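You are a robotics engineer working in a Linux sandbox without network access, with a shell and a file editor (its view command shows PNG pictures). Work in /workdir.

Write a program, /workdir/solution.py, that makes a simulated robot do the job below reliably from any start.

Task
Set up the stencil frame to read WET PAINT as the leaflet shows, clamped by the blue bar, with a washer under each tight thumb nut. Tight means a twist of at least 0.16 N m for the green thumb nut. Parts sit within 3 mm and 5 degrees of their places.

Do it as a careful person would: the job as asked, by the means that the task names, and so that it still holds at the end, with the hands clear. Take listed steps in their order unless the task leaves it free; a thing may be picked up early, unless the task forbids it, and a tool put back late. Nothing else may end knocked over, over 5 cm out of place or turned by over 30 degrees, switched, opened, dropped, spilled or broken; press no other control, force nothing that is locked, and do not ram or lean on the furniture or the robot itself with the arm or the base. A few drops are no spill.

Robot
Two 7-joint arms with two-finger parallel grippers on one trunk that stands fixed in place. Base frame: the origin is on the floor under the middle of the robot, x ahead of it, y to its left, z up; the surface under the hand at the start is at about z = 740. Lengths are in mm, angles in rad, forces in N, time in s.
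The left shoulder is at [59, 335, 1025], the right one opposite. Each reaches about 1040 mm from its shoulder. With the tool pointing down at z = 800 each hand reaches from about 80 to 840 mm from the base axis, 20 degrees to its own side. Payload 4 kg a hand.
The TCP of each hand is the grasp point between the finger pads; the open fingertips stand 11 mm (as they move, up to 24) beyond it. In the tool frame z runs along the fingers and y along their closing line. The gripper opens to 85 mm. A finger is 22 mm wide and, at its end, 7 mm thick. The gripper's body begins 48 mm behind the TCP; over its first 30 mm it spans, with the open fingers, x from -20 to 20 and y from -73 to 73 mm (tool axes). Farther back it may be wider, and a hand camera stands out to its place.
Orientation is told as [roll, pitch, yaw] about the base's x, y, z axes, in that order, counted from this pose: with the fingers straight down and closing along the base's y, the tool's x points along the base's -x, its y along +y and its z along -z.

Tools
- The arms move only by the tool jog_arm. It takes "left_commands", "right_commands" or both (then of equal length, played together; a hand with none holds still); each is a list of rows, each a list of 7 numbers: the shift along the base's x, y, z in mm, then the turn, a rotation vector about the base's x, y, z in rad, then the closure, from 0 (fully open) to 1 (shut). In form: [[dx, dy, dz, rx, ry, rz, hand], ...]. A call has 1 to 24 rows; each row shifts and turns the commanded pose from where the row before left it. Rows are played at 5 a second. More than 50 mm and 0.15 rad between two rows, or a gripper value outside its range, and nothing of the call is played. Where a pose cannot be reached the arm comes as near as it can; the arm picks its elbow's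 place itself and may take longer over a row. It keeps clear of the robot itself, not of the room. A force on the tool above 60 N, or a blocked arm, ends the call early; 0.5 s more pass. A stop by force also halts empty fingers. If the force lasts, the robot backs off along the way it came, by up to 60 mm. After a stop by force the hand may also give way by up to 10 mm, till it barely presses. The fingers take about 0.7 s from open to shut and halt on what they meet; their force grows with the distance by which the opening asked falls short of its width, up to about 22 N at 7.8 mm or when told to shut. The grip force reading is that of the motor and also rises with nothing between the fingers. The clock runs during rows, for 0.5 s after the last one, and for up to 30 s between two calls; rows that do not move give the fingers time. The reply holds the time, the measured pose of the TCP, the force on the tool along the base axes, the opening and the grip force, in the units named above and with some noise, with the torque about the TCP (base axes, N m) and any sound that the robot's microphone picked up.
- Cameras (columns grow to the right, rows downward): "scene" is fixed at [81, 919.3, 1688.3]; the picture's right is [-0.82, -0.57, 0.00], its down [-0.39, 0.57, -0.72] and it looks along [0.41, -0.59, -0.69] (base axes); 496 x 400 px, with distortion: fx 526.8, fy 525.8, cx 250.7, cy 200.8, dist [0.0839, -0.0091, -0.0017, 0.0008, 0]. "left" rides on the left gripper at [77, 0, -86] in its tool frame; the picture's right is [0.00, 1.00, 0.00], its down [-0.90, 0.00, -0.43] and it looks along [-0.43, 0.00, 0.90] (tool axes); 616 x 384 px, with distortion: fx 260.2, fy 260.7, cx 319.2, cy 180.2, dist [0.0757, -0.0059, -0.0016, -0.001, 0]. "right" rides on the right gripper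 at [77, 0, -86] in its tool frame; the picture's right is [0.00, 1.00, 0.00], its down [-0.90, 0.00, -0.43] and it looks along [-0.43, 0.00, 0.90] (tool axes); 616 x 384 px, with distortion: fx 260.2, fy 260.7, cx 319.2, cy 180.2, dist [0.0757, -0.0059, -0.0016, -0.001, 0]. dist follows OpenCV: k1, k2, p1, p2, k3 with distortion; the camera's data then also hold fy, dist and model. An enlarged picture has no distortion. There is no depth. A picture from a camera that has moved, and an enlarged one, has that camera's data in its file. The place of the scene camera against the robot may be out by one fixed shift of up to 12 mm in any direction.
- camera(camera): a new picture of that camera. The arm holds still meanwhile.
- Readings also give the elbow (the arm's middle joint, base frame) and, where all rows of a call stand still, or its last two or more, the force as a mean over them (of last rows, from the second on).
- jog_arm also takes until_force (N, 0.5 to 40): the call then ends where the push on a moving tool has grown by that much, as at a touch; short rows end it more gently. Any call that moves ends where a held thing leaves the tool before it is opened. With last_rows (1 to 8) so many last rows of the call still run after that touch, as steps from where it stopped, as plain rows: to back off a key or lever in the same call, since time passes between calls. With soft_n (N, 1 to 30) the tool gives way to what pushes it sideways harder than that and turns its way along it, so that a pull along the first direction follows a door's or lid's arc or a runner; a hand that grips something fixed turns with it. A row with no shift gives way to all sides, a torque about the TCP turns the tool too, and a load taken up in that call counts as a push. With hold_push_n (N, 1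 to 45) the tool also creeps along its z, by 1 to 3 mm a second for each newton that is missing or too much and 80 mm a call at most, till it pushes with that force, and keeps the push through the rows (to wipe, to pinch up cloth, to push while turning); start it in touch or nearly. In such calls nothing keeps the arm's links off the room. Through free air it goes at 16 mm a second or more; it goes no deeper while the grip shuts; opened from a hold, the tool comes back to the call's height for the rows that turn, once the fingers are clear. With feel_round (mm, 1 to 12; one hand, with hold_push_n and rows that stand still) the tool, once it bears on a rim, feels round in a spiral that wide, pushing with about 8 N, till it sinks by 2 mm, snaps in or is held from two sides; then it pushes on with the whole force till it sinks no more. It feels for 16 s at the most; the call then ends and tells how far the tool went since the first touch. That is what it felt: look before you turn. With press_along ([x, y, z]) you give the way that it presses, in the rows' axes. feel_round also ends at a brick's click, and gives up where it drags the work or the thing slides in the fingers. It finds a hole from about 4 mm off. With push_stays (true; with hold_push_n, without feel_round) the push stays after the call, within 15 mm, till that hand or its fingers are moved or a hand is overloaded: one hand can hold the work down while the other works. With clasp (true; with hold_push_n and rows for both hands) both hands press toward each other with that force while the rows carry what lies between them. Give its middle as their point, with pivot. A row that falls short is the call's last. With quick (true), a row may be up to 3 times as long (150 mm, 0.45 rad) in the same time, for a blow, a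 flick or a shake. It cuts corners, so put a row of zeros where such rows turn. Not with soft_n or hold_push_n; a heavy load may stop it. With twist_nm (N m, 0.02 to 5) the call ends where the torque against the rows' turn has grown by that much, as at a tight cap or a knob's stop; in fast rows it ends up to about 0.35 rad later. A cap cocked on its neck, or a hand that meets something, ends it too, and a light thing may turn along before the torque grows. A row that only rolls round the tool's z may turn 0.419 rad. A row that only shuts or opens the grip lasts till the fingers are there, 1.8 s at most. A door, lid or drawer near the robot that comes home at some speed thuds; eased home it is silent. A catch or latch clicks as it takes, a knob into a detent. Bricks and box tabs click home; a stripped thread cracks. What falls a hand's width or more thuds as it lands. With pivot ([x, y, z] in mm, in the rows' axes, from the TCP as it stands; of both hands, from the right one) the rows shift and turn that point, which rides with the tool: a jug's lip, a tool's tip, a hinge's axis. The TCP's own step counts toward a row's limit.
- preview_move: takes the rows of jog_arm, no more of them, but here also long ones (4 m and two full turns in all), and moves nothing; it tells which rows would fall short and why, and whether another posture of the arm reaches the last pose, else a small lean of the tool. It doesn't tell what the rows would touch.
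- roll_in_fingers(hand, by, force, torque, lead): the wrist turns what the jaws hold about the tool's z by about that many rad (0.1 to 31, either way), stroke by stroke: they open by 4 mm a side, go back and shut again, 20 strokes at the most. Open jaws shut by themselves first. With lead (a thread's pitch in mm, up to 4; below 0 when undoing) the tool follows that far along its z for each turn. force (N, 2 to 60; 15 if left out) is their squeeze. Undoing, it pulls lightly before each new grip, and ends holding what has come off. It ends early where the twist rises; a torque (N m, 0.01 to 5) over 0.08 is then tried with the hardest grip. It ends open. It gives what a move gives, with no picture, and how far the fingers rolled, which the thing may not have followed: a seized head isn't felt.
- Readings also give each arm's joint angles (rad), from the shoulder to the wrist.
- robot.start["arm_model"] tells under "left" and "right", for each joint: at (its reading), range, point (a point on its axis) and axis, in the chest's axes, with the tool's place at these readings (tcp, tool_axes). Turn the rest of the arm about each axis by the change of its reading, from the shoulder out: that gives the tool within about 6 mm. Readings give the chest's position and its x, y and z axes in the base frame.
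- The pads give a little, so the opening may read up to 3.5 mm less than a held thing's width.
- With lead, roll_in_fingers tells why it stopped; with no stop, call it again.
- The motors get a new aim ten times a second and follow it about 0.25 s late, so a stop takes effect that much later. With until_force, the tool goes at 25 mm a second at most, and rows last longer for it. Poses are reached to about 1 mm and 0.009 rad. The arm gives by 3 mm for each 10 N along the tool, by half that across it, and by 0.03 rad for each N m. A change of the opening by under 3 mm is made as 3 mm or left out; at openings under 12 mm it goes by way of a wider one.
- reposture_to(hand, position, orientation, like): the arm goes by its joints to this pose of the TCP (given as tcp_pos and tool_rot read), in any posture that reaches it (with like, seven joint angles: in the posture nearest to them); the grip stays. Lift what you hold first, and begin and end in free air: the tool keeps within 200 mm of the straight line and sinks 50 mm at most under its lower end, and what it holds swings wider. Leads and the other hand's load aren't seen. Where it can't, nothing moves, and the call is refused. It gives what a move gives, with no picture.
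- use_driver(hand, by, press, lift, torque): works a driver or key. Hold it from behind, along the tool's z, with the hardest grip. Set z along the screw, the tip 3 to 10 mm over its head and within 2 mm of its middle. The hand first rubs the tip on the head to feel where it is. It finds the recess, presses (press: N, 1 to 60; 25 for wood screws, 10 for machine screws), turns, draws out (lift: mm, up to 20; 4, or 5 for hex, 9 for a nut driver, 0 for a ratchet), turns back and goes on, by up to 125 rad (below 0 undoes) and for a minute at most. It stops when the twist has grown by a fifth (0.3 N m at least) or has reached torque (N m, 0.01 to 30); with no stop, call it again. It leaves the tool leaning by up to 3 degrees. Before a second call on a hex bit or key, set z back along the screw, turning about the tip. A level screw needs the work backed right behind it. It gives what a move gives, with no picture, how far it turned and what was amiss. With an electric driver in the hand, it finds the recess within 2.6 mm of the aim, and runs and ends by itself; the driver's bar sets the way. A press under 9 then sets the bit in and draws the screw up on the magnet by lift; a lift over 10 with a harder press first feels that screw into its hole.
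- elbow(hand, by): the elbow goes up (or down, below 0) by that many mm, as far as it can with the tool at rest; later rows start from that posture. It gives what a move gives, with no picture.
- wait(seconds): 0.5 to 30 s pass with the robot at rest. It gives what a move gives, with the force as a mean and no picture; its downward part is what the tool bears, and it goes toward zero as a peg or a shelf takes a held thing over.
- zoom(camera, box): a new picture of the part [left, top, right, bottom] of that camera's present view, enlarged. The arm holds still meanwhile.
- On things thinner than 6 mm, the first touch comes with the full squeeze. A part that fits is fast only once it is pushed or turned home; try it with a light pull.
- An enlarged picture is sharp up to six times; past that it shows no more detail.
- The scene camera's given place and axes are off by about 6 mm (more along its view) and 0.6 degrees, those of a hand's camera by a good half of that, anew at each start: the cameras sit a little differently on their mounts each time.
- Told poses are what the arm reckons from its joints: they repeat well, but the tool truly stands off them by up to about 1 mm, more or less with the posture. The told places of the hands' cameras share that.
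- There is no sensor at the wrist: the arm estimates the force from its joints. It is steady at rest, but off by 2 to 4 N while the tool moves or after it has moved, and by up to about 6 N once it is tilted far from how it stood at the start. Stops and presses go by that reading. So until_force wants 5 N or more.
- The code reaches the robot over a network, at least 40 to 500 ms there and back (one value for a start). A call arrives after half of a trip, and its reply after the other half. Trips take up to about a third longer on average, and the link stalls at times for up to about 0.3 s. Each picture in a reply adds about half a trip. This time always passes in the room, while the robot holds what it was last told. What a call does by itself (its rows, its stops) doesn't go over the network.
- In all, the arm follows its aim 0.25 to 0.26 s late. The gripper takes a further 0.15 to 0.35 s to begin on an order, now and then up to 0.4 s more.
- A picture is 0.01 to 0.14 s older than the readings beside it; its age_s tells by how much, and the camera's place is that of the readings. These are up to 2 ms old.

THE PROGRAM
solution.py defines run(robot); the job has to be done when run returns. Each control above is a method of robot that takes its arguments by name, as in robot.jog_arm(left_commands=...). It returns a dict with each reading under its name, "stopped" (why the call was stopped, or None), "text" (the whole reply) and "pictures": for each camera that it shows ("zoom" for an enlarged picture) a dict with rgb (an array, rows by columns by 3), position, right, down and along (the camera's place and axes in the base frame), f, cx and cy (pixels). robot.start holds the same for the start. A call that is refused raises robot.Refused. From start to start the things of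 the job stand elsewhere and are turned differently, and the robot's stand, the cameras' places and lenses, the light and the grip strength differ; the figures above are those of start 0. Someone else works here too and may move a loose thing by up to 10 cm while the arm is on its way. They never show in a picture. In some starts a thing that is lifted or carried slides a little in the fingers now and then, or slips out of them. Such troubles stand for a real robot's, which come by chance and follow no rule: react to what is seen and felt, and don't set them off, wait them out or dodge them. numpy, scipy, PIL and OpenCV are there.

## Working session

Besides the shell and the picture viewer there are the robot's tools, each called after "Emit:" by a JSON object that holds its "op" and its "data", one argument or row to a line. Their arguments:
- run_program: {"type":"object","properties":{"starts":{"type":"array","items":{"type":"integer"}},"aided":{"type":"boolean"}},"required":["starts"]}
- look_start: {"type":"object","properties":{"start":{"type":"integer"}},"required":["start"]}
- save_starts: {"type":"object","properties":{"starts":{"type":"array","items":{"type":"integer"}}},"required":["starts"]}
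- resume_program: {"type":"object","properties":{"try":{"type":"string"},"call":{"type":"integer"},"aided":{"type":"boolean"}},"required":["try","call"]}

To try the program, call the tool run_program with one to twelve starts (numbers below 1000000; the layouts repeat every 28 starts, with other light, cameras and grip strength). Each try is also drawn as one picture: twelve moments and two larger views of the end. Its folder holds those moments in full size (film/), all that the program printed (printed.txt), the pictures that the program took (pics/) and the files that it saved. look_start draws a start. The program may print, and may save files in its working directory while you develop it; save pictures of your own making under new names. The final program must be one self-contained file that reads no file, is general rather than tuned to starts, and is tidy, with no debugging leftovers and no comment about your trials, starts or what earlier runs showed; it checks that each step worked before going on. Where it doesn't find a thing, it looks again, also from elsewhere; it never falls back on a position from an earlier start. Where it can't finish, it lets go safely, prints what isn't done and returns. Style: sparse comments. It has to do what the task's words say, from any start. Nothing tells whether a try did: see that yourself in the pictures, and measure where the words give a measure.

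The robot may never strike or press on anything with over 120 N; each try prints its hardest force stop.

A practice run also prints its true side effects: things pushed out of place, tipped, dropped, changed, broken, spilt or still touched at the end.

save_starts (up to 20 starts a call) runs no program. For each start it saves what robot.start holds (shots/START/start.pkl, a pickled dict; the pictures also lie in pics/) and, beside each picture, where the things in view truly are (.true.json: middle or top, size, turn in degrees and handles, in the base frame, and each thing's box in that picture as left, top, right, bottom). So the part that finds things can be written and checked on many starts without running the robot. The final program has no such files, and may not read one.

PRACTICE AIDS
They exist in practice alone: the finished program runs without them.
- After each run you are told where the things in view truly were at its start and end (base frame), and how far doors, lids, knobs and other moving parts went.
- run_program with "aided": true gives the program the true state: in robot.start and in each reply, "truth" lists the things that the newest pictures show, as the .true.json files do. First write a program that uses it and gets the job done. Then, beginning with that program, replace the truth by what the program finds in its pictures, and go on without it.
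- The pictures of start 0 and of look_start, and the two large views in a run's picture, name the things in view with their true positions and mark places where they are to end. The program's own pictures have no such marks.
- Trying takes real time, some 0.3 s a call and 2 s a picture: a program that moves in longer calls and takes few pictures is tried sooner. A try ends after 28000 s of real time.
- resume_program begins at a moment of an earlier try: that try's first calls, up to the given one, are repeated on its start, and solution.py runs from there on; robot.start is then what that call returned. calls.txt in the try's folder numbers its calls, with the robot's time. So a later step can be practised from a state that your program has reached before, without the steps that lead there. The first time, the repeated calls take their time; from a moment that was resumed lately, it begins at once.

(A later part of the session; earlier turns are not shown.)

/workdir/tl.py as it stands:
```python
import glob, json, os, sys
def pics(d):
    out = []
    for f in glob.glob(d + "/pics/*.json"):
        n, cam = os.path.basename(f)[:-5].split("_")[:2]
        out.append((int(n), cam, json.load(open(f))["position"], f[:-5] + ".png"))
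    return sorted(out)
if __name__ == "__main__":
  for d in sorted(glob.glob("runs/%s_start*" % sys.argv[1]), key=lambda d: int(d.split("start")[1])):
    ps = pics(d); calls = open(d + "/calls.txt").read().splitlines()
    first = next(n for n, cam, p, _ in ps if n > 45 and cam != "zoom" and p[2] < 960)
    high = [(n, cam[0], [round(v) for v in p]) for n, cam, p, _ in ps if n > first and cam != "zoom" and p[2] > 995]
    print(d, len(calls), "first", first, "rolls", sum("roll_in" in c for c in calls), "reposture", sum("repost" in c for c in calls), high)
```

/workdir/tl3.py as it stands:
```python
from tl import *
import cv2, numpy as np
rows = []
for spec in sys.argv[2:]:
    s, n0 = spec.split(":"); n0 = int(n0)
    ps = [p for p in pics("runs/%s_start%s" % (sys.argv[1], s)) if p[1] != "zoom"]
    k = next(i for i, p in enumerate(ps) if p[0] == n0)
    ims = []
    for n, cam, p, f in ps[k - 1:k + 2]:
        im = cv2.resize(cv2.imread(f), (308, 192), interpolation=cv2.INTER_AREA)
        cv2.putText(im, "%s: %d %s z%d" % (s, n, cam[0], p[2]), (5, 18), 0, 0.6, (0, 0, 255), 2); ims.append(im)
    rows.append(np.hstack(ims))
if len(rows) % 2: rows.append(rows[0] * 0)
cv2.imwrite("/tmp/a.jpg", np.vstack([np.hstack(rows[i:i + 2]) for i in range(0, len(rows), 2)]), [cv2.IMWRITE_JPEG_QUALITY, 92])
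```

View /tmp/b.jpg

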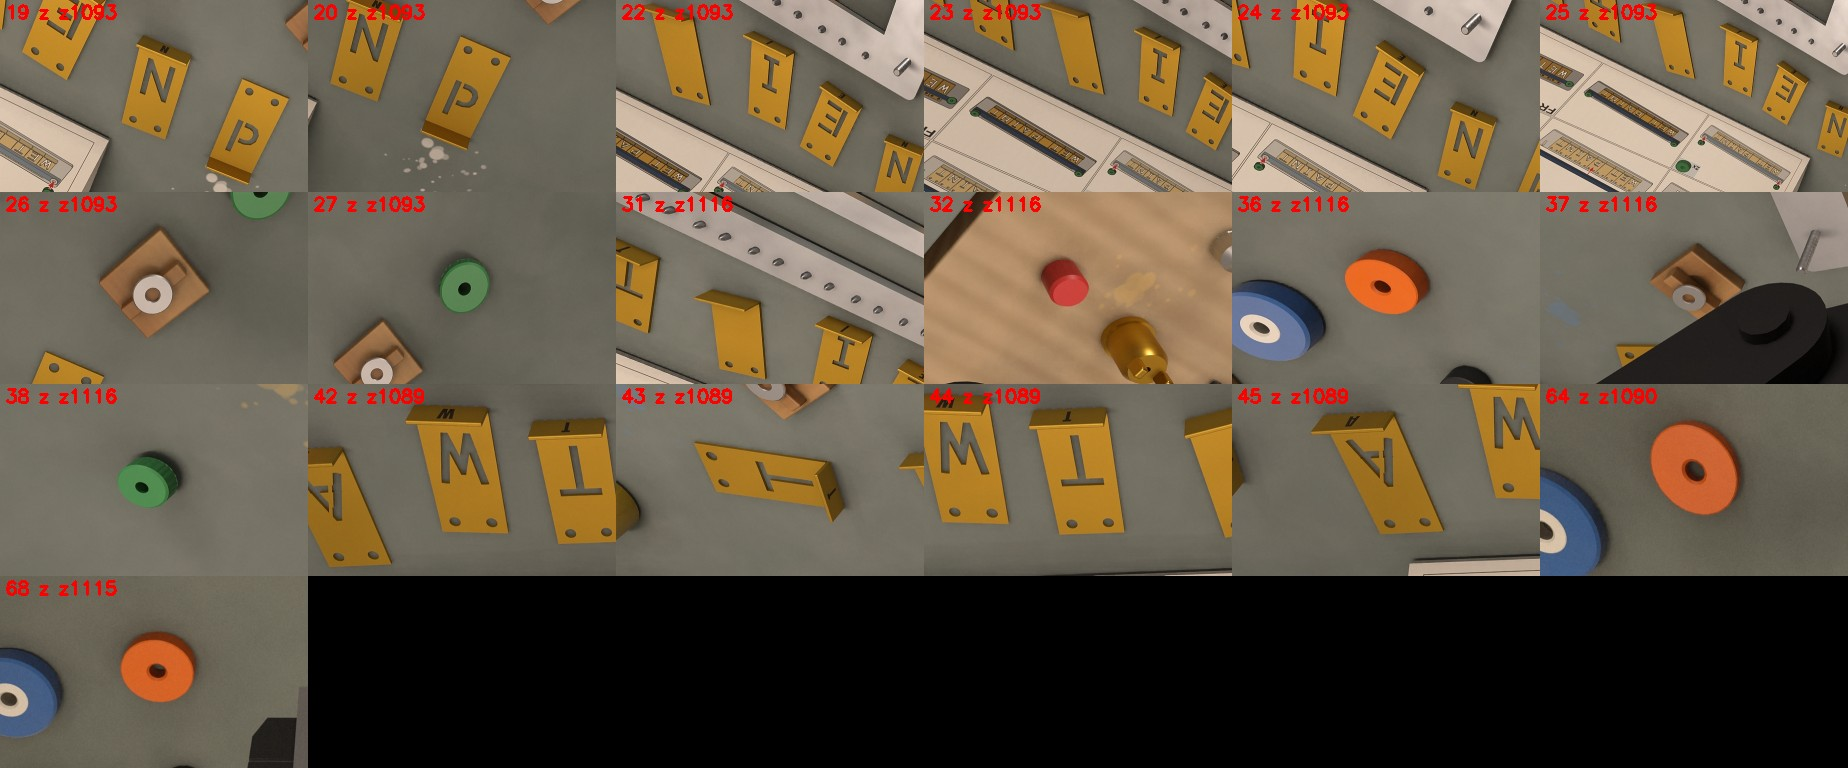

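View /tmp/a.jpg

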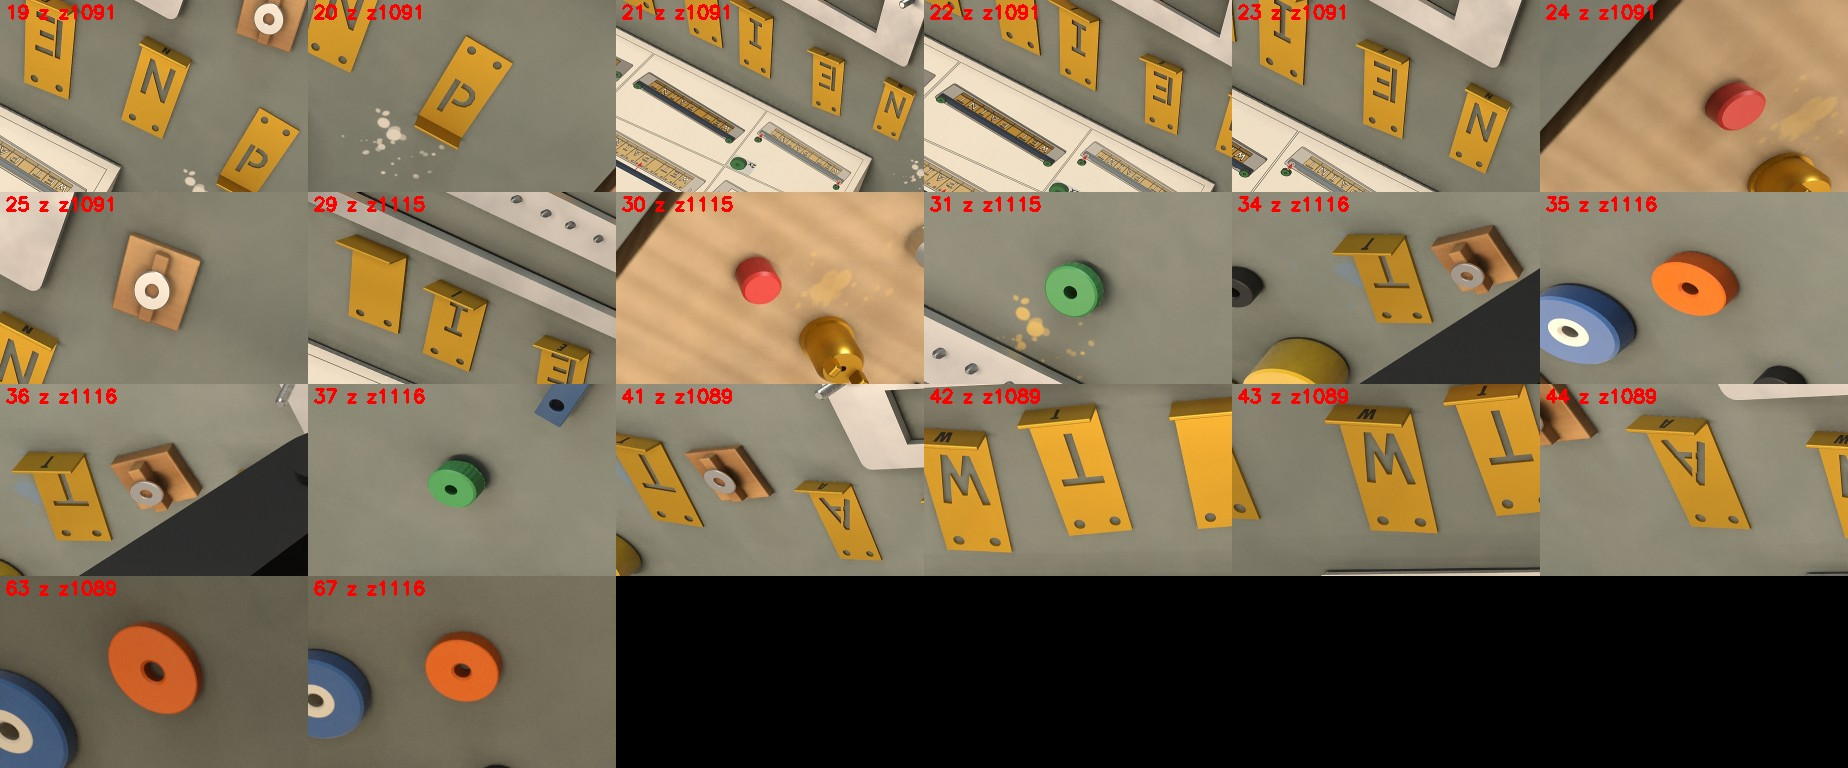

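```bash
cd /workdir && cmp solution.py sol_067.py && echo same && python tl.py 067 | head -80 && python tl3.py 067 64:336 66:302 67:69 67:333 69:315 71:185
```

```text
same
runs/067_start62 518 first 70 rolls 18 reposture 0 []
runs/067_start63 529 first 72 rolls 19 reposture 0 [(378, 'l', [459, 393, 1102]), (383, 'l', [314, 387, 1116]), (390, 'l', [266, 158, 1116]), (395, 'l', [429, 145, 1093])]
runs/067_start64 546 first 69 rolls 18 reposture 0 [(336, 'l', [602, 232, 1097])]
runs/067_start65 526 first 72 rolls 19 reposture 0 []
runs/067_start66 532 first 73 rolls 19 reposture 0 [(302, 'r', [697, -178, 1024])]
runs/067_start67 593 first 67 rolls 19 reposture 0 [(69, 'l', [701, -20, 1029]), (333, 'r', [761, -152, 1032])]
runs/067_start68 508 first 72 rolls 19 reposture 0 []
runs/067_start69 545 first 71 rolls 19 reposture 0 [(315, 'r', [452, -165, 1027]), (400, 'l', [458, 394, 1101]), (403, 'l', [313, 387, 1115]), (410, 'l', [267, 158, 1116]), (415, 'l', [430, 145, 1093])]
runs/067_start70 528 first 70 rolls 18 reposture 0 []
runs/067_start71 489 first 70 rolls 18 reposture 0 [(185, 'l', [754, 429, 1025])]
runs/067_start72 500 first 68 rolls 20 reposture 0 []
runs/067_start73 518 first 71 rolls 19 reposture 0 []
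```

View /tmp/a.jpg

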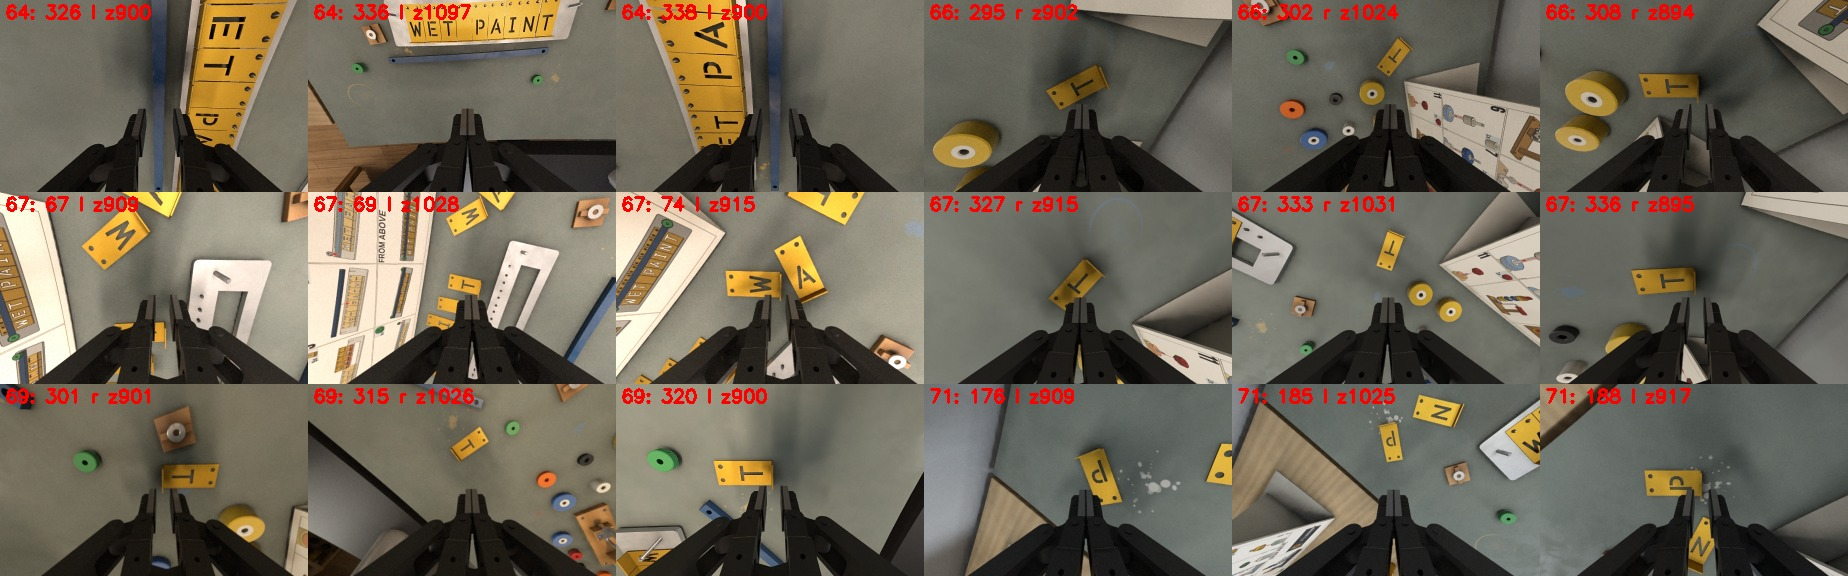

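```bash
cd /workdir && cat tl3.py; wc -l solution.py; sed -n 1,200p solution.py
```

```text
from tl import *
import cv2, numpy as np
rows = []
for spec in sys.argv[2:]:
    s, n0 = spec.split(":"); n0 = int(n0)
    ps = [p for p in pics("runs/%s_start%s" % (sys.argv[1], s)) if p[1] != "zoom"]
    k = next(i for i, p in enumerate(ps) if p[0] == n0)
    ims = []
    for n, cam, p, f in ps[k - 1:k + 2]:
        im = cv2.resize(cv2.imread(f), (308, 192), interpolation=cv2.INTER_AREA)
        cv2.putText(im, "%s: %d %s z%d" % (s, n, cam[0], p[2]), (5, 18), 0, 0.6, (0, 0, 255), 2); ims.append(im)
    rows.append(np.hstack(ims))
if len(rows) % 2: rows.append(rows[0] * 0)
cv2.imwrite("/tmp/a.jpg", np.vstack([np.hstack(rows[i:i + 2]) for i in range(0, len(rows), 2)]), [cv2.IMWRITE_JPEG_QUALITY, 92])
1721 solution.py
"""Set up the stencil frame to read WET PAINT, clamp it, and tighten both thumb nuts."""
from collections import namedtuple
from contextlib import suppress
from functools import lru_cache
from itertools import product

import cv2
import numpy as np
from scipy.ndimage import grey_opening, maximum_filter
from scipy.spatial.transform import Rotation

PI = np.pi
UP = np.array([0.0, 0.0, 1.0])
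inv = np.linalg.inv
norm = np.linalg.norm


class Trouble(Exception):
    """A step did not work; the caller looks again and retries."""


class FrameLost(Trouble):
    """The frame doesn't show where it is expected."""


# ---------------------------------------------------------------- poses

def pose(place=(0, 0, 0), yaw=0.0, lean=(0, 0, 0)):
    T = np.eye(4)
    T[:3, :3] = (Rotation.from_rotvec(np.array(lean, float)) * Rotation.from_euler("z", yaw)).as_matrix()
    T[:3, 3] = place
    return T


DOWN = np.diag([-1.0, 1.0, -1.0, 1.0])
CAMERA = pose((77, 0, -86), PI / 2, (0, -np.radians(25.5), 0))


def tool(place, yaw=0.0, lean=(0, 0, 0)):
    return pose(place, yaw, lean) @ DOWN


def apply(T, points):
    return np.asarray(points, float) @ T[:3, :3].T + T[:3, 3]


def shifted(T, by):
    return pose(by) @ T


def raised(T, by):
    return shifted(T, (0, 0, by))


def twist(x):
    return pose(x[:3], 0.0, x[3:6])


def untwist(T):
    return np.r_[T[:3, 3], Rotation.from_matrix(T[:3, :3]).as_rotvec()]


def tilt_of(T):
    return np.arccos(np.clip(T[2, 2], -1, 1))


def lean_of(tool_pose):
    return tilt_of(tool_pose @ DOWN)


def yaw_and_lean(T):
    axis = np.cross(UP, T[:3, 2])
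    lean = axis / max(norm(axis), 1e-9) * tilt_of(T)
    level = Rotation.from_rotvec(-lean).as_matrix() @ T[:3, :3]
    return np.arctan2(level[1, 0], level[0, 0]), lean


def yaw_of(T):
    return yaw_and_lean(T)[0]


def bearing(vector):
    return np.arctan2(vector[1], vector[0])


def apart(A, B):
    return norm(A[:2, 3] - B[:2, 3])


def offset(A, B):
    """How far two poses differ, a turn counted at a lever of 100."""
    return norm(untwist(inv(A) @ B) * [1, 1, 1, 100, 100, 100])


def grid(*axes):
    return np.stack(np.meshgrid(*axes, indexing="ij"), -1).reshape(-1, len(axes)).astype(float)


def unit(vectors):
    return vectors / np.maximum(norm(vectors, axis=-1, keepdims=True), 1e-9)


def box_gap(points, T, box):
    """How far each point lies outside the box; below zero inside it."""
    local = apply(inv(T), points)
    out = np.maximum(np.array(box[0]) - local, local - np.array(box[1]))
    return norm(np.maximum(out, 0), axis=-1) + np.minimum(out.max(-1), 0)


# ---------------------------------------------------------------- shapes of the parts

BENCH = 740.0
FRAME_TOP, PIN_TOP, STUD_TOP = 11.0, 19.0, 43.0
PITCH, PIN_V, STUD_U, STUD_V, LIP_V = 37.0, 31.0, 190.0, 18.0, -37.0
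TEXT = "WET PAINT"
STROKES = {
    "W": [[(-10.3, 4), (-5.2, -22), (0, -1.5), (5.2, -22), (10.3, 4)]],
    "E": [[(-7.4, 4), (-7.4, -22)], [(-1.5, 4), (7.6, 4)], [(-1.5, -9), (4.6, -9)], [(-1.5, -22), (7.6, -22)]],
    "T": [[(-9, 4), (9, 4)], [(0, 4), (0, -22)]],
    "P": [[(-6.5, 4), (-6.5, -22)], [(0, 4.2), (5, 3.2), (8.5, -1), (8.5, -5), (5, -9.5), (0, -10.6)]],
    "A": [[(-9.5, -22), (0, 4)], [(4, -4), (9.8, -22)], [(0, -14.2), (7, -14.2)]],
    "I": [[(-4.6, 4), (4.6, 4)], [(0, 4), (0, -22)], [(-4.6, -22), (4.6, -22)]],
    "N": [[(-7.7, -22), (-7.7, 4), (7.9, -22), (7.9, 4)]],
    " ": [],
}

# An edge row holds a point and the normals of the two faces that meet there.
Edges = namedtuple("Edges", "rows colour sign behind lie", defaults=(1, (), np.eye(4)))
Shape = namedtuple("Shape", "name edges boxes level round", defaults=(False,))


def line(corners, pitch, gap=1.5):
    """Points and outward normals along a line that has the material on its left."""
    rows = []
    for a, b in zip(np.array(corners[:-1], float), np.array(corners[1:], float)):
        length, way = norm(b - a), unit(b - a)
        steps = np.linspace(gap, length - gap, max(2, round(length / pitch)))
        rows += [[*(a + s * way), way[1], -way[0]] for s in steps]
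    return np.array(rows)


def oblong(u0, v0, u1, v1, pitch, gap=1.5):
    return line([(u0, v0), (u1, v0), (u1, v1), (u0, v1), (u0, v0)], pitch, gap)


def circle(u, v, radius, count):
    """A negative radius makes a hole."""
    angles = (np.arange(count) + 0.5) * 2 * PI / count
    normals = np.c_[np.cos(angles), np.sin(angles)]
    return np.c_[(u, v) + radius * normals, normals]


def brim(rim, z, facing=1):
    one = np.ones((len(rim), 1))
    return np.hstack([rim[:, :2], z * one, facing * one * UP, rim[:, 2:], 0 * one])


def walls(rim, low, high):
    return np.vstack([brim(rim, low, -1), brim(rim, high)])


def face(rim, z, facing=1):
    """The outline of a face, all of which counts when the face shows."""
    rows = brim(rim, z, facing)
    rows[:, 6:] = 0.01 * rows[:, 6:] - facing * UP
    return rows


def post(u, v, radius, heights):
    rim = circle(u, v, radius, 16)
    before, after = (np.c_[unit(rim[:, 2:] + np.roll(rim[:, 2:], k, 0)), np.zeros(16)] for k in (1, -1))
    return np.vstack([np.c_[rim[:, :2], np.full(16, z), before, after] for z in heights])


def frame_shape(free_slots=range(9), with_pins=True):
    window = oblong(-166, -28, 166, 10, 6, 3) * (1, 1, -1, -1)
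    window = window[np.isin(np.round(window[:, 0] / PITCH) + 4, free_slots)]
    ends = np.vstack([line([(206, -46), (206, 46)], 3, 9), line([(-206, 46), (-206, -46)], 3, 9)])
    edges = [Edges(face(np.vstack([oblong(-206, -46, 206, 46, 6, 9), ends, window]), FRAME_TOP), "light")]
    pins = [(PITCH * (slot - 4) + side, PIN_V, 2.5) for slot in free_slots for side in (-10, 10)]
    if pins and with_pins:
        rows = [np.vstack([brim(circle(*pin, 16), FRAME_TOP, -1), post(*pin, FRAME_TOP + np.r_[1:4])]) for pin in pins]
        edges.append(Edges(np.vstack(rows), "light", -1))
    studs = [((u - 3, STUD_V - 3, 0), (u + 3, STUD_V + 3, STUD_TOP)) for u in (-STUD_U, STUD_U)]
    row_of_pins = ((-161, PIN_V - 2.5, 0), (161, PIN_V + 2.5, PIN_TOP))
    return Shape("frame", edges, [((-206, -46, 0), (206, 46, FRAME_TOP)), row_of_pins, *studs], FRAME_TOP)


FRAME = frame_shape()
PLATE, LIP = ((-18, -36, 0), (18, 38, 2)), ((-18, -38, 0), (18, -36, 16))
STENCIL = Shape("stencil", [
    Edges(face(np.vstack([line([(18, -36), (18, 38), (-18, 38), (-18, -36)], 2.5),
                          circle(-10, PIN_V, -3, 10), circle(10, PIN_V, -3, 10)]), 1.9), "lit yellow", 1, [LIP]),
    Edges(np.vstack([walls(line([(-18, -38), (18, -38)], 2.5), 0, 16), brim(line([(18, -36), (-18, -36)], 2.5), 16),
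                     [[18 * u, LIP_V + v, z, u, 0, 0, 0, v, 0] for u, v, z in product((-1, 1), (-1, 1), (5, 9, 13))]]),
          "yellow", 1, [PLATE]),
], [PLATE, LIP], 2.0)


def lettered(letter):
```

```bash
cd /workdir && ls runs/067_start64 | head; sed -n 1,3p runs/067_start64/calls.txt | cut -c1-300; for s in 64:336 66:302 67:69 67:333 69:315 71:185; do st=${s%:*}; n=${s#*:}; echo "== $s"; awk -v a=$((n-14)) -v b=$((n+4)) 'NR>=a && NR<=b' runs/067_start$st/calls.txt | cut -c1-190; done
```

```text
calls.txt
film
film.png
pics
printed.txt
solution.py
1 3.6 s jog_arm
2 5.3 s jog_arm
3 5.5 s camera
== 64:336
322 408.0 s jog_arm
323 408.9 s jog_arm
324 409.8 s jog_arm
325 410.7 s jog_arm
326 411.6 s jog_arm
327 412.5 s jog_arm
328 413.9 s jog_arm
329 414.1 s camera
330 414.5 s camera
331 414.8 s zoom
332 415.9 s jog_arm
333 416.8 s jog_arm
334 417.7 s jog_arm
335 418.6 s jog_arm
336 419.5 s jog_arm
337 420.4 s jog_arm
338 421.3 s jog_arm
339 422.2 s jog_arm
340 423.1 s jog_arm
== 66:302
288 385.2 s jog_arm
289 385.4 s camera
290 387.7 s jog_arm
291 389.1 s jog_arm
292 389.4 s camera
293 390.8 s jog_arm
294 395.9 s jog_arm
295 400.9 s jog_arm
296 401.2 s camera
297 402.5 s jog_arm
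298 403.4 s jog_arm
299 405.2 s jog_arm
300 406.8 s jog_arm
301 408.1 s jog_arm
302 409.7 s jog_arm
303 411.8 s jog_arm
304 415.6 s jog_arm
305 415.8 s camera
306 416.3 s camera
== 67:69
55 77.4 s camera
56 79.2 s jog_arm
57 79.3 s camera
58 79.6 s zoom
59 81.7 s jog_arm
60 82.7 s jog_arm
61 82.8 s camera
62 84.0 s jog_arm
63 85.4 s jog_arm
64 86.6 s jog_arm
65 87.7 s jog_arm
66 88.9 s jog_arm
67 91.9 s jog_arm
68 92.0 s camera
69 93.7 s jog_arm
70 94.4 s jog_arm
71 95.8 s jog_arm
72 95.8 s camera
73 96.7 s jog_arm
== 67:333
319 357.0 s jog_arm
320 357.7 s jog_arm
321 358.5 s jog_arm
322 359.5 s jog_arm
323 360.3 s jog_arm
324 360.3 s camera
325 361.2 s jog_arm
326 361.3 s camera
327 363.2 s jog_arm
328 363.3 s camera
329 364.6 s jog_arm
330 365.8 s jog_arm
331 365.8 s camera
332 370.8 s jog_arm
333 373.4 s jog_arm
334 373.4 s camera
335 374.5 s jog_arm
336 375.2 s jog_arm
337 376.8 s jog_arm
== 69:315
301 405.9 s jog_arm
302 407.0 s jog_arm
303 407.1 s camera
304 408.7 s jog_arm
305 413.1 s jog_arm
306 413.1 s camera
307 414.1 s jog_arm
308 415.6 s jog_arm
309 416.8 s jog_arm
310 417.9 s jog_arm
311 419.3 s jog_arm
312 424.6 s jog_arm
313 427.0 s jog_arm
314 430.4 s jog_arm
315 430.4 s camera
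316 430.6 s camera
317 430.6 s zoom
318 431.8 s jog_arm
319 432.6 s jog_arm
== 71:185
171 208.6 s jog_arm
172 210.0 s jog_arm
173 210.1 s camera
174 211.2 s jog_arm
175 212.0 s jog_arm
176 212.0 s camera
177 213.9 s jog_arm
178 214.0 s camera
179 215.3 s jog_arm
180 216.5 s jog_arm
181 216.5 s camera
182 217.7 s jog_arm
183 220.3 s jog_arm
184 221.3 s jog_arm
185 221.4 s camera
186 222.6 s jog_arm
187 223.7 s jog_arm
188 225.1 s jog_arm
189 226.2 s jog_arm
```

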